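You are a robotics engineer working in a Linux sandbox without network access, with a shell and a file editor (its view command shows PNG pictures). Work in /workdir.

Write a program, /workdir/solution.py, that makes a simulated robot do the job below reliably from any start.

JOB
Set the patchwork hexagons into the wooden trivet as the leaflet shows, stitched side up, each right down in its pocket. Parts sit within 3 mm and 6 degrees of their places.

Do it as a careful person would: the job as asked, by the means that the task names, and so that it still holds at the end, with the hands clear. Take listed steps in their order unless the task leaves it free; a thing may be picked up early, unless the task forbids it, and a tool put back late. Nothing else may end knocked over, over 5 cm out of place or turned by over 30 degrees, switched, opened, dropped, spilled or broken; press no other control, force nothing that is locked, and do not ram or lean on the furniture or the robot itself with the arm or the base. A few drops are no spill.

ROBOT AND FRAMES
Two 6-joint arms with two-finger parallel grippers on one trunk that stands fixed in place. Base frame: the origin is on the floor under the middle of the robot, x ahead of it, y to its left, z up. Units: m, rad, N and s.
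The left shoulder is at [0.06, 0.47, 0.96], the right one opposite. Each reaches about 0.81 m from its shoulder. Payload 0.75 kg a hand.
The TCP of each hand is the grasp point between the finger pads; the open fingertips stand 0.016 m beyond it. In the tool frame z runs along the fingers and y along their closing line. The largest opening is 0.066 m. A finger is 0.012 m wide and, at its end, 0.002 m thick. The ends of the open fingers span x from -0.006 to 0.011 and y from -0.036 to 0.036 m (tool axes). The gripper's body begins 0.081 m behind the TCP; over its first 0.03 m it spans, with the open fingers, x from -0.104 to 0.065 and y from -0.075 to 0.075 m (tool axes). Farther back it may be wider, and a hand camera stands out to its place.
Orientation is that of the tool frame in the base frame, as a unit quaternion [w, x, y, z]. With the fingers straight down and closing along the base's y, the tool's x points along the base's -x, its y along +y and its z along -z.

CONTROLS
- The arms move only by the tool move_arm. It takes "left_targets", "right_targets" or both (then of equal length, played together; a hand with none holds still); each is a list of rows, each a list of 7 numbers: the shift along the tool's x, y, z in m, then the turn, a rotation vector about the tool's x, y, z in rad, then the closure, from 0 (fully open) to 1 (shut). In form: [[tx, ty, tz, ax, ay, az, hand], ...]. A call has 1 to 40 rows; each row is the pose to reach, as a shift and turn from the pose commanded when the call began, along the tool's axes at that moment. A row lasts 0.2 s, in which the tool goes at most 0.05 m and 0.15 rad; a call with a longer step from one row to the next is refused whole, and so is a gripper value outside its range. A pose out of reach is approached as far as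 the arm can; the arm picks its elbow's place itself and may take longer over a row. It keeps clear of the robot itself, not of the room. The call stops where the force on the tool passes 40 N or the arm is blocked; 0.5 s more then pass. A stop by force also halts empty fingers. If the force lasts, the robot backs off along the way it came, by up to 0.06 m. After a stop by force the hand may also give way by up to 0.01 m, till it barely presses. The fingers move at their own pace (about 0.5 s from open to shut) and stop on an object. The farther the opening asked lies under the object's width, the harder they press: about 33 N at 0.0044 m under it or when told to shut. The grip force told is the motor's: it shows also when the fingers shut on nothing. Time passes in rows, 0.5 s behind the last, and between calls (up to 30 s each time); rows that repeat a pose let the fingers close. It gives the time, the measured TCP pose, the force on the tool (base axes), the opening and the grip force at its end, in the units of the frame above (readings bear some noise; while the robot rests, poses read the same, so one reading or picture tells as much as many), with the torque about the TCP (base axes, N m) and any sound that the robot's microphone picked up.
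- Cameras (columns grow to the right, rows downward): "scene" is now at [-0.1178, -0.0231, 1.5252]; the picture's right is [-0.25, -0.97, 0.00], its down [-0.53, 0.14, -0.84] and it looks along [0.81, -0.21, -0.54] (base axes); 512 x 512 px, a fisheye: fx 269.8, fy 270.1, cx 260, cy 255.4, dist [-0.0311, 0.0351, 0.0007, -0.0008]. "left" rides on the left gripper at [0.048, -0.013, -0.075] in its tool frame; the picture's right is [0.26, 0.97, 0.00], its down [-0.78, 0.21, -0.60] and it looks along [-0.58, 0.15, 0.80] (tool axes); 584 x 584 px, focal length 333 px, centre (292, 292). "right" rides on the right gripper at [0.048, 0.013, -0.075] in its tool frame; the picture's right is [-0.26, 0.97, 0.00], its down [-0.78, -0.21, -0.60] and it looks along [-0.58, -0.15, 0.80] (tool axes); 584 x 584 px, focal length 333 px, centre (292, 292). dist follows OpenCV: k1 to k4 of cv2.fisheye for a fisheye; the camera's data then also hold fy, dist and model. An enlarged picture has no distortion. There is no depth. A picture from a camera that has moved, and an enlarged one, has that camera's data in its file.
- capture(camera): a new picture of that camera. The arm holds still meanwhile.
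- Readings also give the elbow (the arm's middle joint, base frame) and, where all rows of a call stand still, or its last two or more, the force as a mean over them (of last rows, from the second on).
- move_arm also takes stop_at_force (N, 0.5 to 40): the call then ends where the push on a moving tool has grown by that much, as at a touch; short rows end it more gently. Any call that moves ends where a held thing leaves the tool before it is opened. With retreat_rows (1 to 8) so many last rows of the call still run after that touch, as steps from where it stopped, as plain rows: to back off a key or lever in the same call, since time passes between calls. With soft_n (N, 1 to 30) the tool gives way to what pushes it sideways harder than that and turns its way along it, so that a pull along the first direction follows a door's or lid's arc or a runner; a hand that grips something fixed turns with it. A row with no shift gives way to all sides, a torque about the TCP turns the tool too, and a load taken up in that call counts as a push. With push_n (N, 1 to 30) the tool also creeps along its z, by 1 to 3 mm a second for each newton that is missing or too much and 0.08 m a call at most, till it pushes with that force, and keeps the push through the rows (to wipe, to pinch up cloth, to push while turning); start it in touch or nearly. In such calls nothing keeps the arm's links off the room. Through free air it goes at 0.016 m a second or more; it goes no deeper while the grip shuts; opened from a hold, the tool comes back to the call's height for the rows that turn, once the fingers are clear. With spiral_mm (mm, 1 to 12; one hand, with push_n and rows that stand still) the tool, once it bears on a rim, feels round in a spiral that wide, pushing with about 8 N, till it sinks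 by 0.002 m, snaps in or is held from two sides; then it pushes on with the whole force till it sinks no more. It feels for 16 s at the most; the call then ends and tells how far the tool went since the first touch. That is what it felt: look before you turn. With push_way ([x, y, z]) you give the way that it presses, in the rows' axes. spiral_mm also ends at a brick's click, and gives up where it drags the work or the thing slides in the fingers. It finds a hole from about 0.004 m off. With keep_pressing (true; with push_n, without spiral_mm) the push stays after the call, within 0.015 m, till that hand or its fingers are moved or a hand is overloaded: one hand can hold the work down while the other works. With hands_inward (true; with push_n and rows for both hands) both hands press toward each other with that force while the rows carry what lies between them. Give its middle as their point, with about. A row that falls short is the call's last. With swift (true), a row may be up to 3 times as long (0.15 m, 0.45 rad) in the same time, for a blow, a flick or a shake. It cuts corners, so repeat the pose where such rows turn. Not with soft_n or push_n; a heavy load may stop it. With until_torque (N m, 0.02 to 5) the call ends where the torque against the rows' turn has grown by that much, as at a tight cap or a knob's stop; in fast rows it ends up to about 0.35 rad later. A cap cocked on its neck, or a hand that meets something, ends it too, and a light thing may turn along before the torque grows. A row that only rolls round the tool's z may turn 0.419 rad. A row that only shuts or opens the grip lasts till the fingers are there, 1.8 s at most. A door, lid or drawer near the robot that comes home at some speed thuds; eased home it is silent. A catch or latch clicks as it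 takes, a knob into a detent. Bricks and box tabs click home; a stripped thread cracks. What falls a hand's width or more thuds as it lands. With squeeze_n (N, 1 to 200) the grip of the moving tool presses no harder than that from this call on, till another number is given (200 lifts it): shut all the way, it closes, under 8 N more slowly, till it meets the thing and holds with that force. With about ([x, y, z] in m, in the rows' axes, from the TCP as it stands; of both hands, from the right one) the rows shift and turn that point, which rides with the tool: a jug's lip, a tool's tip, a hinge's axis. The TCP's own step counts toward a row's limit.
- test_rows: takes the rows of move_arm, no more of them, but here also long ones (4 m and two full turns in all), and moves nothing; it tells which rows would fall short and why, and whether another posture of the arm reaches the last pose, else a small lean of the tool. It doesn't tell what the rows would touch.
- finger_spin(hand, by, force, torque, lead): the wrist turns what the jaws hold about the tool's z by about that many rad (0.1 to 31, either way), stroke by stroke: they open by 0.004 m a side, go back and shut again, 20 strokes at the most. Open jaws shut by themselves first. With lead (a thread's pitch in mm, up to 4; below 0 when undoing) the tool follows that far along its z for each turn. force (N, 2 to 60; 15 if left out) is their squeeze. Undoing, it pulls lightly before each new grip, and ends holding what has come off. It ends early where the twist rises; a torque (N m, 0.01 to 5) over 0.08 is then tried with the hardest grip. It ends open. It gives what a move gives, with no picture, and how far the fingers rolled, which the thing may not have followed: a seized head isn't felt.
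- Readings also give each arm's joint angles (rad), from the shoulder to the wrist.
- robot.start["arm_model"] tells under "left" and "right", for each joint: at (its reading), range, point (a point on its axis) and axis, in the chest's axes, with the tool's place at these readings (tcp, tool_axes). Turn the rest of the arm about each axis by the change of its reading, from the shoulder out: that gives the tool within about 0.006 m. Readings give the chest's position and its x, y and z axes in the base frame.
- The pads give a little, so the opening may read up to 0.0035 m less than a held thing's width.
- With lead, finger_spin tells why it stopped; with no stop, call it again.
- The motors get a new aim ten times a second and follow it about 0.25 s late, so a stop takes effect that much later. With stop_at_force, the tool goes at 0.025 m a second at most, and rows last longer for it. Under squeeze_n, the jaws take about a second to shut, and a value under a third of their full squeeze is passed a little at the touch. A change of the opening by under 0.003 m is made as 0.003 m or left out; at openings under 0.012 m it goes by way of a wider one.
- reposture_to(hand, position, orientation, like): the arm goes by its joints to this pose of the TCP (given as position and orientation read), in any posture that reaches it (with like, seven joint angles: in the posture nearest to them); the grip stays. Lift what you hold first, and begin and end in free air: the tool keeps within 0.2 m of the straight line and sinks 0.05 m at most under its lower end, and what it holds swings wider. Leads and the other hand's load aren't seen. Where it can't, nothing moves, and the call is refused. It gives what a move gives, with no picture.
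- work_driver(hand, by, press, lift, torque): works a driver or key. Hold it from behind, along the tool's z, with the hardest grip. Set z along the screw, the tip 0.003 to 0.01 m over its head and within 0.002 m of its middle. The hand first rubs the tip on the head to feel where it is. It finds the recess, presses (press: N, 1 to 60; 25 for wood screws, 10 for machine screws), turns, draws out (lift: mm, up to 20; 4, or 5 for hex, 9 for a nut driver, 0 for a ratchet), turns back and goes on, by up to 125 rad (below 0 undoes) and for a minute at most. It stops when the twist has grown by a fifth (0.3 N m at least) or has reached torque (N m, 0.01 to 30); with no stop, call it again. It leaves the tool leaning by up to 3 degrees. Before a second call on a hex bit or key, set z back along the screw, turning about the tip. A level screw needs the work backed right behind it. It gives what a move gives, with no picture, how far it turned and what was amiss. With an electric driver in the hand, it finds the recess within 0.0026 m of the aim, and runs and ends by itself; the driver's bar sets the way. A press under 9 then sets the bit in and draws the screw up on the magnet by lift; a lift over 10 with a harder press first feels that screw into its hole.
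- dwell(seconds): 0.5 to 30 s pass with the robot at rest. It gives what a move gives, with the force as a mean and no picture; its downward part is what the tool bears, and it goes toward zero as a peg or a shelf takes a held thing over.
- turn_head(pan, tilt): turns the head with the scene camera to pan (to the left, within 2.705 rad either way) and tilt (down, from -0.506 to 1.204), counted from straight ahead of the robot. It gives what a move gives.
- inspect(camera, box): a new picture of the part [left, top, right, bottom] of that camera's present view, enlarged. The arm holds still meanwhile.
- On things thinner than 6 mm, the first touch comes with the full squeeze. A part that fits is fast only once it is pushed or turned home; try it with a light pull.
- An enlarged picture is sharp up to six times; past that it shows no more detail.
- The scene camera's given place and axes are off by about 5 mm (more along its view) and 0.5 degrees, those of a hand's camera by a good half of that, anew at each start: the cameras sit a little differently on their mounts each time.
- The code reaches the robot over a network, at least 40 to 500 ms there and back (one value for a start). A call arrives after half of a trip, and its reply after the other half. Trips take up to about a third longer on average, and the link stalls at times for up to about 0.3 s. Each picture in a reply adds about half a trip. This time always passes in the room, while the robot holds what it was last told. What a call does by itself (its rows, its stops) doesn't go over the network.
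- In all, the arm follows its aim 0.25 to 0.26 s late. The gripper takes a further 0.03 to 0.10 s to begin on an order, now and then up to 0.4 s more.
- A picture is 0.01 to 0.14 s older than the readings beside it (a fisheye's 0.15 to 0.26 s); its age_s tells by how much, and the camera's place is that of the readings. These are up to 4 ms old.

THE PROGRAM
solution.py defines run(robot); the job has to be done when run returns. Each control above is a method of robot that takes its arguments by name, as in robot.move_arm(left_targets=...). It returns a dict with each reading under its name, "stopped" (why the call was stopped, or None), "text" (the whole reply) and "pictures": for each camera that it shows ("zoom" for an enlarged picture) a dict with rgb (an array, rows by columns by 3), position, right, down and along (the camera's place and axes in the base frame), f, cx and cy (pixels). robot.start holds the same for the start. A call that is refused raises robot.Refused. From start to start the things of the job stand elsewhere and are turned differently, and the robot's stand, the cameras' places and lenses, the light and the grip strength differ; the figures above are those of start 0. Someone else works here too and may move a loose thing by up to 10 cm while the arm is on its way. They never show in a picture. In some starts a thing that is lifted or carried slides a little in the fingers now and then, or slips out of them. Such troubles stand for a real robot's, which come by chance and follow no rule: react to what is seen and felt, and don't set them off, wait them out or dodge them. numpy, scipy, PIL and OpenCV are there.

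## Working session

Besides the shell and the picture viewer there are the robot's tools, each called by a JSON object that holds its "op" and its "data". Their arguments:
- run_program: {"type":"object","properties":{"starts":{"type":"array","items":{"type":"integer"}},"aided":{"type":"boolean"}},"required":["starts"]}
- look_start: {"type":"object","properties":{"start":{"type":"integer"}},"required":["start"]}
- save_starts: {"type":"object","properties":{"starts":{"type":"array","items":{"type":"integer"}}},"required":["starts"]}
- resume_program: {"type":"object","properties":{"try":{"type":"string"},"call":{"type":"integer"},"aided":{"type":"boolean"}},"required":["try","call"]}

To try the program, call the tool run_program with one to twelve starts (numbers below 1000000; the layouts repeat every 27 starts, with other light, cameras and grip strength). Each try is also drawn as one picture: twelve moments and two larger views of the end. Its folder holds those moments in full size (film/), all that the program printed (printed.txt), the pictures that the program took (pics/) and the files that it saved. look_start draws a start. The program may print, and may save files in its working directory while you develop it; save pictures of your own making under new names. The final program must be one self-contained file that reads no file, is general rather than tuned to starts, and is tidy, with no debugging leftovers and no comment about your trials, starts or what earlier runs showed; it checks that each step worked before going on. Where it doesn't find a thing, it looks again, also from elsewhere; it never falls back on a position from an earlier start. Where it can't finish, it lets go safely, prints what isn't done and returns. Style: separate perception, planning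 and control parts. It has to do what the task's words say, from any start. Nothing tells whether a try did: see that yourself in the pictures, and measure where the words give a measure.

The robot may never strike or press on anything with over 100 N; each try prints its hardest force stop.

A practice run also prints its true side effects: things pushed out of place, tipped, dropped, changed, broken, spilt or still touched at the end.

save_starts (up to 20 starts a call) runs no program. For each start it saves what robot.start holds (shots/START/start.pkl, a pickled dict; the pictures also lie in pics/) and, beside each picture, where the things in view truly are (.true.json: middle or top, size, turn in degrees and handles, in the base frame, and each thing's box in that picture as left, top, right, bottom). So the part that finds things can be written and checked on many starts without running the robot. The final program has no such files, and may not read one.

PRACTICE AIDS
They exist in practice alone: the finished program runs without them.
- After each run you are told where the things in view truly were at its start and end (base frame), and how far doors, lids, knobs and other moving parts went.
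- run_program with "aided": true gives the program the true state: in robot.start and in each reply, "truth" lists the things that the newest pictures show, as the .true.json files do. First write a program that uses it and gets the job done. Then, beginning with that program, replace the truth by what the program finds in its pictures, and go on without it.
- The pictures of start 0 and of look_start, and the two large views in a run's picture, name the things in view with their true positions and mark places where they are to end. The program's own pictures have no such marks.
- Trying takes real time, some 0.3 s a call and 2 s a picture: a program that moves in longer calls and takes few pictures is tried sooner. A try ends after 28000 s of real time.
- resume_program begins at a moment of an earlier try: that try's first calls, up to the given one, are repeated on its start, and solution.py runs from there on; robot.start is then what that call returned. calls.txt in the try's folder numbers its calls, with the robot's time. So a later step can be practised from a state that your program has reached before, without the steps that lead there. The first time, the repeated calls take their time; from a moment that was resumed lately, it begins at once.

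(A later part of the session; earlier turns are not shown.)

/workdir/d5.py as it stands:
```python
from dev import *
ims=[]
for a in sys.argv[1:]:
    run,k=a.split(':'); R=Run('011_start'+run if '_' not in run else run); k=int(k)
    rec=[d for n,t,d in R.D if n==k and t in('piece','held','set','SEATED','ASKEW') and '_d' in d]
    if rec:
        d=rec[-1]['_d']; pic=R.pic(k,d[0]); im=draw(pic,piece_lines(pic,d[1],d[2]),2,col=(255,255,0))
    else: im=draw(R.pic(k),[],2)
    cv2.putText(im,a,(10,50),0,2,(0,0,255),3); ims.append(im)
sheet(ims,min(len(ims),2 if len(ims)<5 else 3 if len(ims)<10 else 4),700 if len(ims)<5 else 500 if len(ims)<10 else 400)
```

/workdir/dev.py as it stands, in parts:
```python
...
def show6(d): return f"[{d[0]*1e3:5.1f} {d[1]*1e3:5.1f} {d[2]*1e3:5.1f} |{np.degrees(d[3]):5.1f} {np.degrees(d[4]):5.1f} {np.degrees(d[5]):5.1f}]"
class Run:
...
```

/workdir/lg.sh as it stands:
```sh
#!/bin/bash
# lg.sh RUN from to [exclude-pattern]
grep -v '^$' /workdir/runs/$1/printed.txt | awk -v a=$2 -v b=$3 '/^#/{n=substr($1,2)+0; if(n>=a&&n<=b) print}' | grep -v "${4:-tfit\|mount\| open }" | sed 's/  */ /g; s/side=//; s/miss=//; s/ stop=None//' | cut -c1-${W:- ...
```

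```bash
cd /workdir && export OMP_NUM_THREADS=1; ./lg.sh 023_start47 37 45 'tfit\|mount\| open \| move ' | cut -c1-160; echo; ./lg.sh 023_start47 96 100 'tfit\|mount' | cut -c1-160; python - <<'EOF'
from dev import *
R=Run('023_start47')
for n,t,d in R.D:
    if t=='check' and 38<=n<=41: print(n,{k:(show6(v[0]),round(v[1],2)) for k,v in d['_d'].items() if k in((0,1),(1,1))})
    if n==99 and t=='move': print('q',d['_d']['q'],'want',d['_d']['want'][:3,3])
    if n==99 and t=='pre': print('wantq',d['_d']['want'])
EOF
python d5.py 023_start47:40 023_start47:41 023_start47:96 023_start47:99 023_start47:134 023_start47:136
```

```text
#37 held slip=[ 0.0 0.0 -0.1 | -0.2 -0.1 -0.1] sc=0.9288 st=0.9865 heel=[-0.1 -0.3 -6.3]
#37 set [ -0.3 -0.2 4.5 | 0.0 0.0 -0.2] sight=[ 10.4 -10.2 -5.3 | 2.8 -1.8 -2.2]
#38 SEATED pocket=(1, 1) [ -0.2 0.4 -0.0 | 0.0 -0.0 -0.1] sc=0.9019 free=[ -0.2 0.2 -0.5 | 1.2 -0.2 -0.1]
#38 swing l t=438.4
#40 check worst=2.2543 low=0.2918
#40 UNSEAT pockets=[(0, 1)]
#40 survey tv=[0.498 0.011] yaw=-1.0 q=0.6588 p=r1.03~ g1.35 g1.32 g1.25~ g1.18 spots=254
#40 PLAN right lean=33.0 pocket=(0, 1) cost=0.6967 at=[0.488 0.055 0.782] col=red
#40 swing r t=442.9
#41 piece d=[ 8.4 -2.8 -1.0 | 1.2 24.5 11.4] sc=0.7937 st=0.8955
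#41 swing r t=446.3
#41 PLAN left lean=33.0 pocket=(0, 1) cost=0.8834 at=[0.496 0.055 0.78 ] col=red
#41 swing l t=449.4
#42 piece d=[ 2.1 0.4 2.9 | 2.6 -0.9 -2.3] sc=0.881 st=0.9815
#43 piece d=[ -1.1 -1.3 0.3 | 0.7 -0.9 0.0] sc=0.9064 st=0.9767
#43 straddle off=[0.3 0.2 1.5]
#43 shut o=0.0449
#44 held slip=[ 1.3 1.5 1.0 | 1.2 -0.0 -0.2] sc=0.8698 st=0.9863 heel=[-0.2 -1. -3.7]
#44 shut o=0.0
#44 DROP r=0.1382 at=[0.578 0.021 0.821]
#44 swing l t=472.8
#45 survey tv=[0.498 0.011] yaw=-1.1 q=0.6196 p=r1.11~ g1.35 g1.32 g1.26~ g1.18 spots=252
#45 PLAN right lean=40.0 pocket=(0, 1) cost=0.9896 at=[0.58 0.026 0.782] col=red
#45 swing r t=476.6

#96 piece d=[ -6.0 -1.5 -4.9 | 42.7 -13.6 -17.5] sc=0.8275 st=0.7508
#96 swing r t=735.4
#96 PLAN right lean=22.0 pocket=(0.5, -2) cost=0.9091 at=[ 0.434 -0.113 0.775] col=green
#96 swing r t=738.8
#97 piece d=[ 11.8 0.1 2.1 | -0.3 -2.2 -0.1] sc=0.6699 st=0.773
#97 move r n=4 err=[ -0.3 -1.1 -1.5 | -0.2 0.2 -0.2] o=0.0658
#98 piece d=[ -2.3 0.9 1.8 | -1.3 -0.8 -1.1] sc=0.691 st=0.8192
#98 move r n=2 err=[ -1.2 -0.1 -0.5 | 0.1 0.3 0.1] o=0.0658
#98 move r n=2 err=[ 0.7 -1.7 -0.3 | -0.0 0.3 -0.5] o=0.0658
#98 move r n=2 err=[ 1.4 0.9 2.6 | 0.2 -0.4 -0.0] o=0.0655
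#98 straddle off=[-3. 1. 0.7]
#98 shut o=0.0452
#99 held slip=[ -2.7 0.3 -0.6 | -2.1 0.6 -1.7] sc=0.5615 st=0.8115 heel=[ 0.2 -0. -5. ]
#99 move r n=2 err=[ -1.3 -1.2 -2.8 | -0.1 0.6 -0.5] o=0.0452
#99 move r n=31 err=[170.3 18.9 231.9 |108.3 76.7 -84.5] o=0.0452
#99 open o=0.0563
#99 shut o=0.0
#99 DROP r=0.1316 at=[ 0.618 -0.095 1.057]
#99 move r n=3 err=[ 1.3 -0.9 -2.0 | 0.0 0.4 -0.4] o=0.0655
#99 swing r t=771.4
40 {(0, 1): ('[  1.6   1.6   0.0 |  0.0   0.0   2.3]', np.float64(0.29)), (1, 1): ('[ -0.1   0.4  -0.0 | -0.0  -0.0   0.1]', np.float64(0.77))}
wantq [ 0.8292  0.5101  2.0448 -2.4455  0.4008  0.7313]
q [ 0.831  0.513  2.046 -2.426  0.398  0.723] want [ 0.4457 -0.123   0.8229]
wantq [ 0.6132  0.6256  1.5058 -5.797   0.8391  1.8619]
q [ 0.613  0.632  1.503 -3.053  0.829  1.864] want [ 0.4464 -0.1132  0.8264]
wantq [ 0.611   0.5648  1.474  -3.0438  0.7272  1.8511]
q [ 0.611  0.567  1.473 -3.032  0.723  1.845] want [ 0.6175 -0.0953  1.0969]
```

View /workdir/my/a.png

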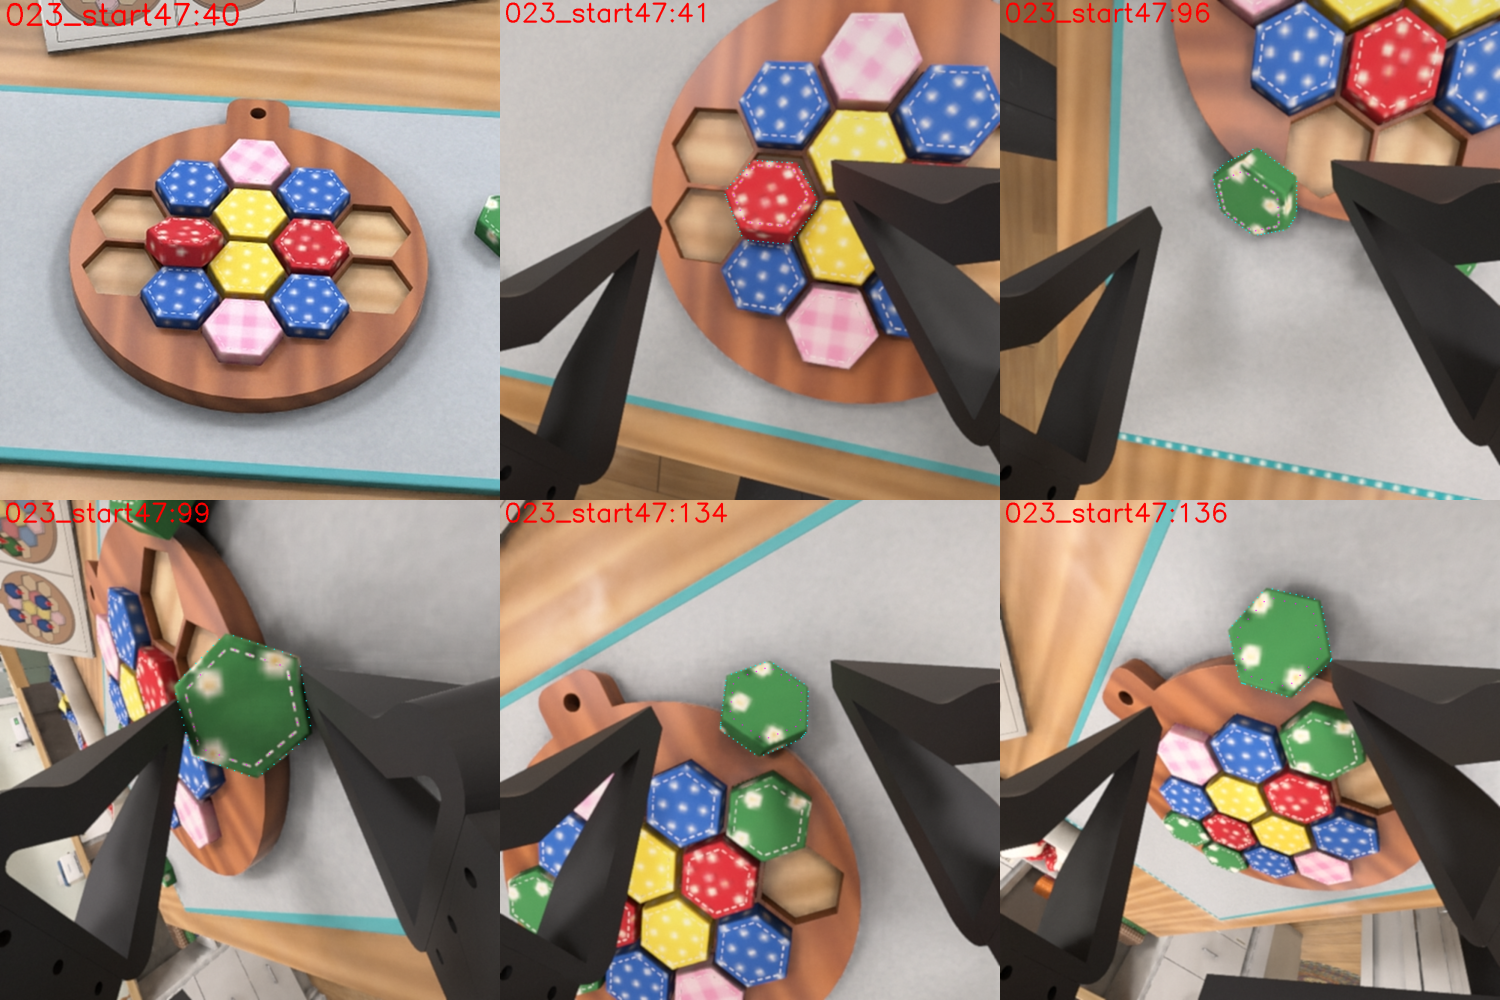

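```bash
cd /workdir && ls && wc -l src/*.py && ls runs | tail -20
```

```text
an1.py
base.py
build.py
ck.py
d1.py
d10.py
d2.py
d3.py
d4.py
d5.py
d6.py
d7.py
d8.py
d9.py
dev.py
devhead.py
e1.py
e2.py
e3.py
e4.py
ed.py
ev.py
ev.sh
exp1.py
fl.py
geo1.py
geo2.py
lag1.py
lg.sh
lv.py
m1.py
m2.py
m3.py
m4.py
m5.py
m6.py
m7.py
m8.py
mk13.py
mkres.py
mkset.py
mom.py
mont.py
my
ov.py
p1.py
p2.py
p3.py
p4.py
p5.py
p6.py
p7.py
p8.py
pics
pk.py
pk2.py
runs
set011.pkl
set013.pkl
sh.py
sh2.py
sh3.py
shots
solution.py
src
src_v1
src_v2
src_v3
start0
stat1.py
t1.py
t2.py
t3.py
t4.py
t5.py
t6.py
t7.py
t8.py
t9.py
x_drop.py
x_drop2.py
x_drop3.py
x_map.py
x_two.py
  143 src/a_geometry.py
  259 src/b_vision.py
  280 src/c_scene.py
  223 src/d_planning.py
  154 src/e_control.py
  359 src/f_job.py
 1418 total
013_start32
013_start33
013_start36
013_start38
013_start40
013_start41
013_start43
013_start45
013_start47
013_start49
014_start45
015_start45
016_start32
017_start47
018_start32
019_start47
020_start47
021_start47
022_start47
023_start47
```

```bash
cd /workdir && cat src/a_geometry.py src/b_vision.py
```

```text
"""Set the patchwork hexagons into the wooden trivet, in the leaflet's order.

The head camera surveys the table. Each hexagon is then taken and set with a leaning hand whose camera
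looks down on it; models of the hexagons and the trivet are fitted to its pictures to steer the hand.
"""
import itertools

import cv2
import numpy as np
from scipy.spatial.transform import Rotation

# ======================================================================================================
# What is known of the things and of the hand (m, rad)
# ======================================================================================================

TABLE_Z, BOARD_Z, TRIVET_Z = 0.740, 0.748, 0.765      # heights of the three tops
TRIVET_RADIUS = 0.125
PITCH, POCKET_WIDTH, POCKET_DEPTH = 0.0502, 0.0472, 0.007
PIECE_WIDTH, PIECE_HEIGHT, PIECE_BEVEL, STITCH_RING = 0.046, 0.017, 0.0015, 0.0187

# The leaflet's steps: a colour and its pockets (pitches toward the handle, columns to the left).
LEAFLET = [("yellow", [(0.5, 0), (-0.5, 0)]),
           ("red", [(0, 1), (0, -1)]),
           ("pink", [(1.5, 0), (-1.5, 0)]),
           ("blue", [(1, 1), (1, -1), (-1, 1), (-1, -1)]),
           ("green", [(0.5, 2), (0.5, -2), (-0.5, 2), (-0.5, -2)])]
COLOUR_OF = {pocket: colour for colour, pockets in LEAFLET for pocket in pockets}
COLOURS = [colour for colour, _ in LEAFLET]

# A finger in the tool frame, y counted from its pad: the two corners and the thickness of its tip, and the
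# directions of the edges that run back from there.
FINGER_TOE, FINGER_HEEL, FINGER_TIP = np.array([0.0083, 0, 0.0161]), np.array([-0.0013, 0, 0.0161]), 0.0026
FINGER_BACK, FINGER_BELLY = np.array([0.2063, 0.4202, -1]), np.array([-0.3549, 0.0973, -1])
CAMERA_PLACE = np.array([0.048, 0.013, -0.075])       # in the right tool frame; mirrored on the left
FULL_OPENING, RELEASE_OPENING, PRESS_OPENING = 0.066, 0.049, 0.02
GRIP_DEPTH = 0.0065                                   # of the fingertips under a held hexagon's top
SQUEEZE = 18.0                                        # N

SIXTH = np.pi / 3
UP = np.array([0.0, 0.0, 1.0])
FLATS = np.array([[np.cos(k * SIXTH), np.sin(k * SIXTH), 0.0] for k in range(6)])


# ======================================================================================================
# Geometry. A pose is a 4 x 4 matrix. A hexagon's frame lies in the middle of its top, x across two flats.
# ======================================================================================================

def turn(vector):
    return cv2.Rodrigues(np.asarray(vector, float))[0]


def turn_vector(rotation):
    return Rotation.from_matrix(rotation).as_rotvec()


def pose(position=(0, 0, 0), rotation=np.eye(3)):
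    matrix = np.eye(4)
    matrix[:3, :3], matrix[:3, 3] = rotation, position
    return matrix


def level_pose(x, y, z, yaw):
    return pose([x, y, z], turn(UP * yaw))


def inverse(frame):
    return pose(-frame[:3, :3].T @ frame[:3, 3], frame[:3, :3].T)


def carry(frame, points):
    return np.asarray(points, float) @ frame[:3, :3].T + frame[:3, 3]


def shifted(frame, x, y, z):
    """The frame moved along its own axes."""
    return frame @ pose([x, y, z])


def nudged(frame, step):
    """The frame shifted by step[:3] and turned about its own origin by step[3:], in the outer axes."""
    return pose(frame[:3, 3] + step[:3], turn(step[3:]) @ frame[:3, :3])


def difference(frame, other):
    """The step that nudges other onto frame."""
    return np.r_[frame[:3, 3] - other[:3, 3], turn_vector(frame[:3, :3] @ other[:3, :3].T)]


def raised(frame, height):
    return pose(frame[:3, 3] + UP * height, frame[:3, :3])


def yaw_of(frame):
    return np.arctan2(frame[1, 0] - frame[0, 1], frame[0, 0] + frame[1, 1])


def tilt_of(frame):
    return np.arccos(np.clip(frame[2, 2], -1, 1))


def distance(frame, other):
    """Distance of two frames as seen from above."""
    return np.linalg.norm(frame[:2, 3] - other[:2, 3])


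def spun(frame, sixths):
    return frame @ level_pose(0, 0, 0, sixths * SIXTH)


def spun_like(frame, other):
    """Of a hexagon's six equal frames, the one nearest to other."""
    return spun(frame, round(yaw_of(inverse(frame) @ other) / SIXTH))


def unit(vectors):
    return vectors / np.maximum(np.linalg.norm(vectors, axis=-1, keepdims=True), 1e-12)


def ramp(values, low, high):
    return np.clip((values - low) / (high - low), 0, 1)


def hexagon(width, z=0.0):
    return (FLATS + np.roll(FLATS, -1, axis=0)) * width / 3 + UP * z


def pocket_middle(pocket):
    return np.array([pocket[0] * PITCH, pocket[1] * PITCH * np.sin(SIXTH), 0.0])


def seat(trivet, pocket):
    """Pose of a hexagon that sits right down in this pocket."""
    return trivet @ pose(pocket_middle(pocket) + UP * (PIECE_HEIGHT - POCKET_DEPTH))


def seats_of(trivet, pockets):
    return {pocket: seat(trivet, pocket) for pocket in pockets}


PIECE_CORNERS = np.vstack([hexagon(PIECE_WIDTH - 2 * PIECE_BEVEL), hexagon(PIECE_WIDTH, -PIECE_BEVEL),
                           hexagon(PIECE_WIDTH, PIECE_BEVEL - PIECE_HEIGHT),
                           hexagon(PIECE_WIDTH - 2 * PIECE_BEVEL, -PIECE_HEIGHT)])
SEATED_CORNERS = np.vstack([PIECE_CORNERS[:12], hexagon(PIECE_WIDTH, POCKET_DEPTH - PIECE_HEIGHT - 0.0005)])


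# ======================================================================================================
# Perception: pictures, and models fitted to their edges
# ======================================================================================================

def chroma(rgb):
    """log(red / green) and log(blue / green): the same in light and in shade."""
    logs = np.log(rgb + 4.0)
    return logs[..., 0] - logs[..., 1], logs[..., 2] - logs[..., 1]


LIKENESS = {
    "yellow": lambda a, b: ramp(-b - 1.6 * np.abs(a), 0.2, 0.45),
    "red": lambda a, b: ramp(a, 0.4, 0.7) * ramp(b + 0.15 * a, -0.12, 0.04),
    "pink": lambda a, b: ramp(b - 0.14 * a, -0.005, 0.03) * ramp(a + 0.4 * b, 0.035, 0.09) * ramp(a, 0.75, 0.55),
    "white": lambda a, b: ramp(a, -0.04, -0.01) * ramp(b, -0.06, -0.02) * ramp(a + b, 0.4, 0.25),
    "blue": lambda a, b: ramp(b, 0.12, 0.3) * ramp(-a, 0.03, 0.15),
    "green": lambda a, b: ramp(np.minimum(-a, -b), 0.1, 0.3),
    "wood": lambda a, b: ramp(a, 0.1, 0.25) * ramp(-b, 0.04, 0.14),
    "floor": lambda a, b: ramp(-b - a, -0.1, 0.06) * ramp(-b, 0.04, 0.12) * ramp(b + 1.6 * np.abs(a), -0.4, -0.25)
                          * ramp(a, -0.06, 0.0),
    "board": lambda a, b: ramp(np.hypot(a, b), 0.12, 0.06),
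}


class Picture:
    """A pinhole picture, white-balanced by the given gains, with its camera's pose."""

    def __init__(self, data, gains=(1, 1, 1)):
        axes = Rotation.from_matrix(np.c_[data["right"], data["down"], data["along"]]).as_matrix()
        self.pose = pose(data["position"], axes)
        self.f, self.centre = data["f"], np.array([data["cx"], data["cy"]]) - 0.5
        self.raw = np.asarray(data["rgb"], np.float32)
        self.balance(gains)

    def balance(self, gains):
        smooth = cv2.GaussianBlur(self.raw, (0, 0), 0.7)
        rgb, clipped = smooth * np.float32(gains), ramp(smooth, 245, 253)
        self.rgb = rgb + clipped * (rgb.max(-1, keepdims=True) - rgb)     # what is overexposed has no tint
        self.maps = {"glare": ramp(smooth.min(-1), 225, 245)}

    @property
    def eye(self):
        return self.pose[:3, 3]

    def project(self, points):
        local = (points - self.eye) @ self.pose[:3, :3]
        return self.centre + self.f * local[..., :2] / np.maximum(local[..., 2:], 1e-3)

    def nearer(self, point, rise):
        """The point that is seen at the same pixel but lies higher by rise."""
        return point + (self.eye - point) * rise / (self.eye - point)[2]

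    def contains(self, pixels, margin=3):
        return ((pixels > margin) & (pixels < np.array(self.raw.shape[1::-1]) - 1 - margin)).all(-1)

    def pixels_per_metre(self, point):
        return self.f / max((point - self.eye) @ self.pose[:3, 2], 0.02)

    def likeness(self, kind):
        """For each pixel, from 0 to 1, how much it looks like that material."""
        if kind not in self.maps:
            brightness = self.rgb.max(-1)
            if kind == "finger":
                self.maps[kind] = ramp(brightness, 125, 70) * ramp(brightness - self.rgb.min(-1), 40, 20)
            else:
                self.maps[kind] = LIKENESS[kind](*chroma(self.rgb)) * ramp(brightness, 25, 55)
        return self.maps[kind]

    @staticmethod
    def sample(image, pixels):
        return cv2.remap(image, pixels.astype(np.float32), None, cv2.INTER_LINEAR)


def peak(scores, values):
    """Per row, the index of the best score, refined by the parabola through the values there."""
    best, rows = scores[:, 1:-1].argmax(1) + 1, np.arange(len(scores))
    before, here, after = values[rows, best - 1], values[rows, best], values[rows, best + 1]
    shift = 0.5 * (before - after) / np.minimum(before - 2 * here + after, -1e-6)
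    return best + np.clip(shift, -1, 1), scores[rows, best]


def find_marks(picture, points, tangents, outward, kind, reach):
    """Search across a model's lines, up to reach pixels away, for the border of a material or for stitches.

    Returns for each point the line's normal in the picture, the pixel found and its clarity from 0 to 1.
    """
    pixels = picture.project(points)
    along = unit(picture.project(points + 1e-4 * tangents) - pixels)
    normals = along[:, ::-1] * [1, -1]
    normals *= np.where(((picture.project(points + 1e-4 * outward) - pixels) * normals).sum(1) < 0, -1, 1)[:, None]
    steps = np.arange(-2 * np.ceil(reach) - 6, 2 * np.ceil(reach) + 7) / 2
    line = pixels[:, None] + steps[:, None] * normals[:, None]
    lines = [line + side * along[:, None] for side in (-1.2, 0, 1.2)]
    colour = sum(picture.sample(picture.rgb, each) for each in lines) / 3
    light = colour.mean(-1)[:, 5:-5] + 40
    if kind == "stitch":
        white = colour.min(-1)
        values = white[:, 5:-5] - (white[:, :-10] + white[:, 10:]) / 2
        scores = (white[:, 5:-5] - np.maximum(white[:, :-10], white[:, 10:])) / light / 0.06
    elif kind == "crease":
        values = colour[:, 4:-6, 0] - colour[:, 6:-4, 0]
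        scores = np.sqrt(np.maximum(values, 0) / light / 0.08) * ramp(colour[:, :-10, 0] - colour[:, 10:, 0], 8, 35)
        scores *= np.maximum(*(picture.sample(picture.likeness(pale), line) for pale in ("pink", "white")))[:, :-10]
    elif kind in ("foot", "brink"):                   # of a pocket's wall, which is darker than the floor and the top
        shade = np.log(colour.mean(-1) + 20) * (1 if kind == "foot" else -1)
        values = shade[:, 4:-6] - shade[:, 6:-4]
        wood = picture.sample(picture.likeness("wood"), line)
        scores = np.sqrt(np.maximum(values, 0) / 0.12) * ramp(shade[:, :-10] - shade[:, 10:], 0.05, 0.3)
        scores *= np.minimum(wood[:, :-10], wood[:, 10:])
    else:
        values = np.linalg.norm(colour[:, 6:-4] - colour[:, 4:-6], axis=-1)
        share = sum(picture.sample(picture.likeness(kind), each) for each in lines) / 3
        border = share[:, :-10] - share[:, 10:]
        if kind == "pink":                            # its white checks end where the picture gets darker
            darker = ramp(colour[:, :-10].min(-1) - colour[:, 10:].min(-1), 10, 45) * (colour[:, :-10, 0] > colour[:, 10:, 0] + 6)
            white = picture.sample(picture.likeness("white"), line)[:, :-10]
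            border = np.maximum(border, white * darker * (1 - share[:, 10:]))
        scores = np.sqrt(values / light / 0.08) * border
    steps = steps[5:-5]
    crest = np.ones_like(values, bool)
    crest[:, 1:-1] = (values[:, 1:-1] >= values[:, :-2]) & (values[:, 1:-1] >= values[:, 2:])
    index, clarity = peak(np.maximum(scores, 0) * crest * np.exp(-0.5 * (steps / reach) ** 2), values)
    return normals, pixels + (steps[0] + index / 2)[:, None] * normals, ramp(clarity, 0.15, 0.8)


def behind_pieces(points, eye, pieces, margin=0.0005):
    """Which points are hidden from the eye by one of the hexagons at these poses."""
    hidden = np.zeros(len(points), bool)
    faces = np.vstack([FLATS, UP, -UP])
    limits = np.r_[np.full(6, PIECE_WIDTH / 2 + margin), margin, PIECE_HEIGHT]
    for piece in pieces:
        back = inverse(piece)
        start = carry(back, points) @ faces.T - limits
        slope = faces @ carry(back, eye) - limits - start
        crossing = -start / np.where(np.abs(slope) < 1e-9, 1e-9, slope)
        enter = np.where(slope < 0, crossing, 0).max(1)
        hidden |= enter < np.where(slope >= 0, crossing, 1).min(1)
    return hidden


def placed(frame, lines):
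    """Lines that are given in a frame's own axes, in the outer ones."""
    axes = frame[:3, :3].T
    return [(carry(frame, points), tangents @ axes, outward @ axes, kind) for points, tangents, outward, kind in lines]


def ring_line(radius, z, count):
    """Points, so many to a side, on a hexagon with this inner radius; their tangents; the outward directions."""
    outward = np.repeat(FLATS, count, axis=0)
    tangents = np.cross(UP, outward)
    along = np.tile(np.arange(count) + 0.5 - count / 2, 6)[:, None] * 2 * np.tan(SIXTH / 2) / count
    return (outward + tangents * along) * radius + UP * z, tangents, outward


def piece_lines(picture, piece, colour, corners=PIECE_CORNERS):
    """Points on a hexagon's outline and stitches: a list of (points, tangents, outward, kind)."""
    hull = corners[cv2.convexHull(picture.project(carry(piece, corners)).astype(np.float32), returnPoints=False)[:, 0]]
    points, tangents = [], []
    for start, end in zip(hull, np.roll(hull, -1, axis=0)):
        count = int(np.linalg.norm(end - start) / 0.003)
        points += [start + (end - start) * (k + 1) / (count + 1) for k in range(count)]
        tangents += [end - start] * count
    lines = [(np.array(points), unit(np.array(tangents)), unit(points - corners.mean(0)), colour),
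             (*ring_line(STITCH_RING, 0, 4), "stitch")]
    if colour == "pink":                              # its stitches hardly show, but its top is brighter than its sides
        crease = points, _, outward = ring_line((PIECE_WIDTH - PIECE_BEVEL) / 2, -PIECE_BEVEL / 2, 7)
        facing = (unit(carry(inverse(piece), picture.eye) - points) * outward).sum(1) > 0.1
        lines.append((*(part[facing] for part in crease), "crease"))
    return placed(piece, lines)


def trivet_lines(picture, trivet, filled):
    """Points on the empty pockets' near rims and far walls, and on the trivet's outline."""
    eye = carry(inverse(trivet), picture.eye)
    lines = []
    empty = [pocket for pocket in COLOUR_OF if pocket not in filled]
    if empty:
        outward = np.tile(np.repeat(FLATS, 4, axis=0), (len(empty), 1))
        tangents = np.cross(UP, outward)
        points = (np.repeat([pocket_middle(pocket) for pocket in empty], 24, axis=0) + outward * POCKET_WIDTH / 2
                  + tangents * np.tile([-0.008, -0.003, 0.003, 0.008], 6 * len(empty))[:, None])
        slant = ((points - eye) * outward).sum(1) / eye[2]
        near, far = slant < 0.03, slant > 0.2         # between them, a wall is seen edge-on
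        for kind, depth, clear in (("floor", 0, near), ("foot", POCKET_DEPTH, far), ("brink", 0, far)):
            lines.append((points[clear] - UP * depth, tangents[clear], outward[clear], kind))
    angles = np.radians(np.arange(15, 346, 2.0))
    outward = np.c_[np.cos(angles), np.sin(angles), 0 * angles]
    points = outward * TRIVET_RADIUS
    points[((eye - points) * outward).sum(1) > 0, 2] = BOARD_Z - TRIVET_Z
    lines.append((points, np.cross(UP, outward), outward, "wood"))
    return placed(trivet, lines)


def shown(picture, lines, hidden=None):
    """The lines without their points outside the picture or, by the function hidden, out of sight."""
    kept = []
    for points, tangents, outward, kind in lines:
        keep = picture.contains(picture.project(points))
        if hidden is not None:
            keep &= ~hidden(points)
        if keep.any():
            kept.append((points[keep], tangents[keep], outward[keep], kind))
    return kept


def merged(lines):
    """The same lines with one entry for each kind."""
    kinds = dict.fromkeys(line[3] for line in lines)
    return [(*(np.vstack([line[part] for line in lines if line[3] == kind]) for part in range(3)), kind) for kind in kinds]


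class Fit:
    """A pose, and how well the picture confirms each visible point of the model there, by kind of line."""

    def __init__(self, frame, marks):
        self.pose, self.marks = frame, marks
        self.score = self.share(*marks, least=40)

    def share(self, *kinds, least=1):
        marks = [mark for kind in kinds for mark in self.marks.get(kind, [])]
        return sum(marks) / max(len(marks), least)


def fit_model(picture, lines_at, guess, spread, reach, prior=None):
    """Move a model from the guess till its lines lie on those of the picture.

    lines_at(pose) gives the visible lines, spread how far the pose may lie from the prior (three shifts and
    three turns, in the prior's axes), and reach how far away lines are sought at first (m).
    """
    prior = guess if prior is None else prior
    to_prior = np.kron(np.eye(2), prior[:3, :3].T) / np.array(spread)[:, None]
    stiffness = to_prior.T @ to_prior
    frame, scale = guess, picture.pixels_per_metre(guess[:3, 3])
    reach, reaches = max(reach * scale, 2.0), []
    while reach > 2.0:
        reaches.append(reach)
        reach *= 0.72
    for reach in reaches + [2.0, 2.0]:
        lines = [line for line in lines_at(frame) if line[3] != "stitch" or reach < max(0.003 * scale, 2.1)]
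        if not lines:
            return Fit(frame, {})
        points = np.vstack([line[0] for line in lines])
        normals, found, clarity = map(np.concatenate, zip(*(find_marks(picture, *line, reach) for line in lines)))
        own = carry(inverse(frame), points)
        for _ in range(3):
            points = carry(frame, own)
            misses = ((found - picture.project(points)) * normals).sum(1)
            local = (points - picture.eye) @ picture.pose[:3, :3]
            pull = np.c_[normals, -(normals * local[:, :2]).sum(1) / local[:, 2]] * picture.f / local[:, 2:]
            pull = pull @ picture.pose[:3, :3].T
            jacobian = np.c_[pull, np.cross(points - frame[:3, 3], pull)]
            noise = 0.3 * reach
            weights = clarity / (1 + (misses / noise) ** 2) / (1.5 * noise) ** 2
            frame = nudged(frame, np.linalg.solve(jacobian.T @ (jacobian * weights[:, None]) + stiffness,
                                                  jacobian.T @ (weights * misses) + stiffness @ difference(prior, frame)))
    marks = np.split(clarity * np.exp(-0.5 * (misses / 0.9) ** 2), np.cumsum([len(line[0]) for line in lines]))
    return Fit(frame, {line[3]: mark for line, mark in zip(lines, marks)})
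```

```bash
cd /workdir && cat src/c_scene.py
```

```text
# ======================================================================================================
# Perception: finding the trivet, the hexagons and the fingers
# ======================================================================================================

CELL = 0.002                                          # of the maps that show a picture from above


def ground_grid(middle, half, height):
    """Points of a level square, as rows along x by columns along y."""
    steps = np.arange(-half, half + CELL / 2, CELL)
    x, y = np.meshgrid(middle[0] + steps, middle[1] + steps, indexing="ij")
    return np.stack([x, y, np.full_like(x, height)], -1)


def ring_mean(view, inner, outer):
    """For each cell of a map, the mean of the cells between these distances from it."""
    steps = np.arange(-round(outer / CELL), round(outer / CELL) + 1) * CELL
    radii = np.hypot(steps[:, None], steps)
    ring = np.float32((radii >= inner) & (radii <= outer))
    return cv2.filter2D(view, -1, ring / ring.sum(), borderType=cv2.BORDER_CONSTANT)


class ColourCast:
    """A camera's colour cast, taken from the grey parts board: the commonest pale thing on the table."""

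    BINS = np.linspace(-0.4, 0.4, 161)

    def __init__(self):
        self.counts = np.zeros((160, 160))

    def gains(self, picture):
        pixels = picture.project(ground_grid([0.5, 0.05], 0.3, BOARD_Z)[::2, ::2])
        rgb = picture.sample(cv2.GaussianBlur(picture.raw, (0, 0), 1.5), pixels)[picture.contains(pixels)]
        if len(rgb):
            rgb = rgb[(rgb.min(1) > 0.5 * np.percentile(rgb.mean(1), 90)) & (rgb.max(1) < 250)]
            self.counts += np.histogram2d(*chroma(rgb), (self.BINS, self.BINS))[0]
        middles = (self.BINS[1:] + self.BINS[:-1]) / 2
        likely = (cv2.GaussianBlur(self.counts, (0, 0), 2.5) + 1e-9) * np.exp(-(middles[:, None] ** 2 + middles ** 2) / 0.04)
        red, blue = np.unravel_index(likely.argmax(), likely.shape)
        return np.exp(-np.array([middles[red], 0, middles[blue]]))


def best_fit(picture, lines_at, guesses, spread, reach, enough=np.inf):
    """The best of the fits from these guesses; the first one that scores enough ends the search."""
    best = None
    for guess in guesses:
        fit = fit_model(picture, lines_at, guess, spread, reach)
        if best is None or fit.score > best.score:
            best = fit
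        if best.score >= enough:
            break
    return best


def trivet_model(picture, filled, hidden=None):
    """The visible lines of the trivet and of the hexagons in it, as a function of its pose."""
    def lines_at(trivet):
        seats = [seat(trivet, pocket) for pocket in filled]
        lines = shown(picture, trivet_lines(picture, trivet, filled), lambda points: behind_pieces(points, picture.eye, seats))
        for pocket, piece in zip(filled, seats):
            others = [other for other in seats if 0.01 < distance(other, piece) < 0.06]
            lines += shown(picture, piece_lines(picture, piece, COLOUR_OF[pocket], SEATED_CORNERS),
                           lambda points: behind_pieces(points, picture.eye, others, -0.0005))
        return shown(picture, merged(lines), hidden)
    return lines_at


def piece_model(picture, colour, hidden=None, corners=PIECE_CORNERS):
    return lambda piece: shown(picture, piece_lines(picture, piece, colour, corners), hidden)


def fit_seated(picture, trivet, pocket, filled, hidden=None, free=False):
    """Fit a pocket's hexagon as if it were right down in it; if it isn't, the fit comes out shifted or poor.

    A free fit goes on from there and may rise and tilt.
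    """
    others = [seat(trivet, other) for other in filled if other != pocket]

    def covered(points):
        return behind_pieces(points, picture.eye, others, -0.0005) | (hidden is not None and hidden(points))
    model = piece_model(picture, COLOUR_OF[pocket], covered, SEATED_CORNERS)
    fit = fit_model(picture, model, seat(trivet, pocket), [0.01, 0.01, 1e-4, 1e-3, 1e-3, 0.15], 0.004)
    if free:
        guesses = [fit.pose] + [shifted(fit.pose, 0, 0, 0.0035) @ pose(rotation=turn(tilt)) for tilt in FLATS * 0.18]
        fit = best_fit(picture, model, guesses, [0.01] * 3 + [0.15] * 3, 0.002)
    return fit


def find_trivet(picture, filled, last=None):
    """Find the trivet anywhere on the table: a round gap in the grey board, then the turn of its pockets."""
    grid = ground_grid([0.5, 0.0], 0.5, TRIVET_Z - 0.008)
    board = picture.sample(picture.likeness("board"), picture.project(grid))
    score = ring_mean(board, TRIVET_RADIUS + 0.008, TRIVET_RADIUS + 0.03) - 2 * ring_mean(board, 0, TRIVET_RADIUS - 0.005)
    x, y, _ = grid[np.unravel_index(score.argmax(), score.shape)]
    inlay = sum(picture.likeness(kind) for kind in ["floor"] + COLOURS)
    pockets = np.array([pocket_middle(pocket) + FLATS * 0.012 for pocket in COLOUR_OF])
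    guesses = [level_pose(x, y, TRIVET_Z, yaw) for yaw in np.radians(np.arange(-90, 90, 6))]
    guesses.sort(key=lambda guess: -np.minimum(picture.sample(inlay, picture.project(carry(guess, pockets))), 1).mean())
    guesses = guesses[:3] if last is None else [level_pose(x, y, TRIVET_Z, yaw_of(last))] + guesses[:3]
    return best_fit(picture, trivet_model(picture, filled), guesses, [0.02, 0.02, 1e-4, 1e-3, 1e-3, 0.2], 0.008, enough=0.4)


def colour_spots(picture, colour, middle, half, seats):
    """Places within a level square where a patch of a hexagon's size has this colour.

    What seated hexagons of the same colour account for only counts where some of the patch sticks out.
    """
    grid = ground_grid(middle, half, middle[2] - PIECE_HEIGHT / 2)
    pixels = picture.project(grid)
    view = picture.sample(picture.likeness(colour), pixels)
    if colour == "pink":                              # in bright light only its darkest checks keep their colour
        near = cv2.dilate(cv2.blur(view, (2, 2)), np.ones((9, 9), np.uint8))
        view = np.maximum(view, near * picture.sample(picture.likeness("glare"), pixels))
    alike = [piece for pocket, piece in seats.items() if COLOUR_OF[pocket] == colour]
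    seated = view > 0.05
    seated[seated] = behind_pieces(grid[seated], picture.eye, alike, 0.002)
    score = ring_mean(view * ~seated, 0, 0.024)
    score += 0.5 * ring_mean(view * seated, 0, 0.024) * ramp(score, 0.08, 0.16)
    score = cv2.GaussianBlur(score - 0.8 * ring_mean(view * ~seated, 0.038, 0.044), (0, 0), 2)
    peaks = (score > 0.22) & (score >= cv2.dilate(score, np.ones((17, 17), np.uint8)))
    return [grid[row, column] + UP * PIECE_HEIGHT / 2 for row, column in np.argwhere(peaks)]


def fit_level_piece(picture, colour, place, spread, hidden=None):
    guesses = [level_pose(*place, yaw) for yaw in np.radians([0, 20, 40])]
    return best_fit(picture, piece_model(picture, colour, hidden), guesses, spread, 0.005)


def fit_piece(picture, colour, guess, reach, hidden=None, level=False):
    """Fit a hexagon seen from close by. Unless it is known to lie level, try other tilts where the fit is poor."""
    tilts = [np.zeros(3)] + ([] if level else list(FLATS * 0.25))
    guesses = [guess @ pose(rotation=turn(tilt)) for tilt in tilts]
    spread = [0.02] * 3 + [0.04 if level else 0.2] * 2 + [0.2]
    return best_fit(picture, piece_model(picture, colour, hidden), guesses, spread, reach, enough=0.65)


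def seek_piece(picture, colour, guess, hidden, seats, level):
    """Fit the loose hexagon of this colour that lies nearest to the guess, whatever its turn; None if there is none."""
    def covered(points):
        return hidden(points) | behind_pieces(points, picture.eye, seats.values(), -0.0005)

    def remoteness(place):
        return np.linalg.norm(place - guess[:3, 3])
    places = [place for place in colour_spots(picture, colour, guess[:3, 3], 0.08, seats) if remoteness(place) < 0.04]
    best = None
    for place, yaw in itertools.product(sorted(places, key=remoteness)[:1] + [guess[:3, 3]], (0, SIXTH / 3, -SIXTH / 3)):
        fit = fit_piece(picture, colour, pose(place, turn(UP * yaw) @ guess[:3, :3]), 0.008, covered, level)
        loose = all(np.linalg.norm((fit.pose - piece)[:3, 3]) > 0.01 for piece in seats.values())
        if loose and fit.score > (best.score if best else 0.25):
            best = fit
            if best.score > 0.6:
                break
    return best


def seek_trivet(picture, filled, guess, hidden):
    """Fit the trivet as a hand sees it; None unless its outline and its pockets agree with the picture."""
    model = trivet_model(picture, filled, hidden)
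    offsets = [(0, 0), (0.018, 0), (-0.018, 0), (0, 0.018), (0, -0.018)]
    guesses = [shifted(guess, x, y, 0) for x, y in offsets]
    fit = best_fit(picture, model, [guess], [0.02] * 3 + [0.1] * 3, 0.004)
    if fit.score < 0.5:
        fit = max(fit, best_fit(picture, model, guesses, [0.02] * 3 + [0.1] * 3, 0.01, enough=0.5), key=lambda fit: fit.score)
    debug("tfit", sc=fit.score, **{kind[:2] if kind != "floor" else "fl": f"{fit.share(kind):.2f}/{len(marks)}" for kind, marks in fit.marks.items()})
    return fit if fit.score > 0.28 and (fit.share("wood") > 0.15 or len(fit.marks.get("wood", [])) < 12) else None


class HandCamera:
    """The camera on a gripper. Its place on its mount is measured from the fingers in its pictures."""

    def __init__(self, data, tool):
        told = inverse(tool) @ Picture(data).pose
        self.given = self.mount = pose(CAMERA_PLACE * [1, np.sign(told[1, 3]), 1], told[:3, :3])
        self.cast, self.quality, self.offsets = ColourCast(), 0.0, []

    def picture(self, data, reading, opening):
        """The picture, placed by the arm's readings; a function that tells which points the fingers hide; the tool.

        The camera's told place is steadier than the tool's reading, but lies off it by a constant shift.
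        """
        picture = Picture(data)
        tool = picture.pose @ inverse(self.given)
        self.offsets.append(reading[:3, 3] - tool[:3, 3])
        tool[:3, 3] += np.mean(self.offsets, axis=0)
        picture.balance(self.cast.gains(picture))
        if self.quality < 0.8 and opening > 0.055:
            self.calibrate(picture, opening)
        picture.pose = tool @ self.mount
        mask = np.zeros(picture.raw.shape[:2], np.uint8)
        for mirror in ([1, 1, 1], [1, -1, 1]):
            back = FINGER_TOE + [0, FINGER_TIP, 0]
            outline = np.array([FINGER_HEEL, FINGER_TOE, back, back + 0.075 * FINGER_BACK, FINGER_HEEL + 0.09 * FINGER_BELLY])
            pixels = picture.project(carry(tool, (outline + [0, opening / 2, 0]) * mirror))
            cv2.fillPoly(mask, [np.int32(pixels.round())], 1)
        mask = cv2.dilate(mask, np.ones((9, 9), np.uint8))

        def hidden(points):
            columns, rows = np.clip(picture.project(points).round().astype(int), 0, len(mask) - 1).T
            return mask[rows, columns] > 0
        return picture, hidden, tool

    def calibrate(self, picture, opening):
        lengths, shares = np.linspace(0.004, 0.04, 10)[:, None], np.linspace(0.2, 0.8, 5)[:, None]
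        points = np.vstack([FINGER_TOE + [0, FINGER_TIP, 0] + lengths * FINGER_BACK, FINGER_HEEL + lengths * FINGER_BELLY,
                            FINGER_TOE + shares * (FINGER_HEEL - FINGER_TOE)]) + [0, opening / 2, 0]
        tangents = unit(np.repeat([FINGER_BACK, FINGER_BELLY, [1, 0, 0]], [10, 10, 5], axis=0))
        outward = unit(np.repeat([[0.5, 1, 0.5], [-1, -1, 0], [0, -1, 0.3]], [10, 10, 5], axis=0))
        points, tangents, outward = (np.vstack([each, each * [1, -1, 1]]) for each in (points, tangents, outward))
        picture.pose = self.given
        fit = fit_model(picture, lambda hand: shown(picture, [(carry(hand, points), tangents, outward, "finger")]),
                        pose(), [0.004] * 3 + [0.004] * 3, 0.008)
        debug("mount", d=show6(difference(fit.pose, pose())), q=fit.score)
        if fit.score > max(self.quality, 0.4):
            self.mount, self.quality = inverse(fit.pose) @ self.given, fit.score


class Piece:
    """A loose hexagon; level tells that it lies well within the board."""

    def __init__(self, colour, frame, score=1.0, level=False):
        self.colour, self.pose, self.score, self.level = colour, frame, score, level


class World:
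    """What the head camera sees: the trivet, the loose hexagons, and free spots on the board."""

    def __init__(self, picture, trivet, filled, misses=()):
        """misses are places where a closer look showed no hexagon: patches there are doubted."""
        self.trivet, self.seats, self.pieces = trivet, seats_of(trivet, filled), []
        for colour, pockets in LEAFLET:
            wanted = len(set(pockets) - set(filled))
            found = self.candidates(picture, colour) + self.suspects(picture, colour) if wanted else []
            for piece in found:
                piece.score -= 0.3 * sum(distance(piece.pose, miss) < 0.02 for miss in misses)
            self.pieces += sorted((piece for piece in found if piece.score > 0), key=lambda piece: -piece.score)[:wanted]
        grid = ground_grid(trivet[:2, 3], 0.26, BOARD_Z)
        board = picture.sample(picture.likeness("board"), picture.project(grid))
        free = (ring_mean(board, 0, 0.016) > 0.9) & (ring_mean(board, 0, 0.03) > 0.75)
        free &= np.linalg.norm(grid - trivet[:3, 3], axis=-1) > TRIVET_RADIUS + 0.036
        for piece in self.pieces:
            free &= np.linalg.norm(grid[..., :2] - piece.pose[:2, 3], axis=-1) > 0.064
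        self.spots = grid[::7, ::7][free[::7, ::7]] + UP * PIECE_HEIGHT

    def on_trivet(self, piece):
        return distance(piece.pose, self.trivet) < TRIVET_RADIUS + 0.01

    def obstacles(self, *apart):
        """The poses of all hexagons but these."""
        return list(self.seats.values()) + [piece.pose for piece in self.pieces if piece not in apart]

    def candidates(self, picture, colour):
        """Patches of this colour, scored by how hexagonal they are and how bare the table is around them."""
        bare = np.maximum(picture.likeness("board"), picture.likeness("wood"))
        found = []
        for place in colour_spots(picture, colour, [0.5, 0.0, BOARD_Z + PIECE_HEIGHT], 0.6, self.seats):
            if np.linalg.norm(place[:2] - self.trivet[:2, 3]) < TRIVET_RADIUS + 0.01:
                place = picture.nearer(place, TRIVET_Z - BOARD_Z)
            if 0.15 < place[0] < 0.85:
                fit = fit_level_piece(picture, colour, place, [0.02, 0.02, 1e-3, 0.02, 0.02, 0.3],
                                      lambda points: behind_pieces(points, picture.eye, self.seats.values()))
                around = carry(fit.pose, [hexagon(width, -PIECE_HEIGHT / 2) for width in (0.07, 0.08, 0.09)])
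                around = picture.project(around)
                score = fit.share(colour) + 0.5 * picture.sample(bare, around).mean()
                if fit.share(colour) > 0.2 and all(distance(fit.pose, other.pose) > 0.025 for other in found):
                    found.append(Piece(colour, fit.pose, score, self.is_well_on_board(picture, fit.pose)))
        return found

    def suspects(self, picture, colour):
        """Places where a fallen hexagon would pass for a seated one of its colour; worth a look if one is missing."""
        return [Piece(colour, pose(picture.nearer(piece[:3, 3], PIECE_HEIGHT), piece[:3, :3]), 0.1)
                for pocket, piece in self.seats.items() if COLOUR_OF[pocket] == colour]

    def is_well_on_board(self, picture, frame):
        around = carry(frame, np.vstack([hexagon(0.064, -PIECE_HEIGHT), FLATS * 0.036 - UP * PIECE_HEIGHT]))
        around = around[np.linalg.norm(around - self.trivet[:3, 3], axis=1) > TRIVET_RADIUS + 0.015]
        around = picture.project(around[None])
        return distance(frame, self.trivet) > TRIVET_RADIUS + 0.025 and \
            picture.sample(picture.likeness("board"), around).sum() > 3 * picture.sample(picture.likeness("wood"), around).sum() + 2
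```

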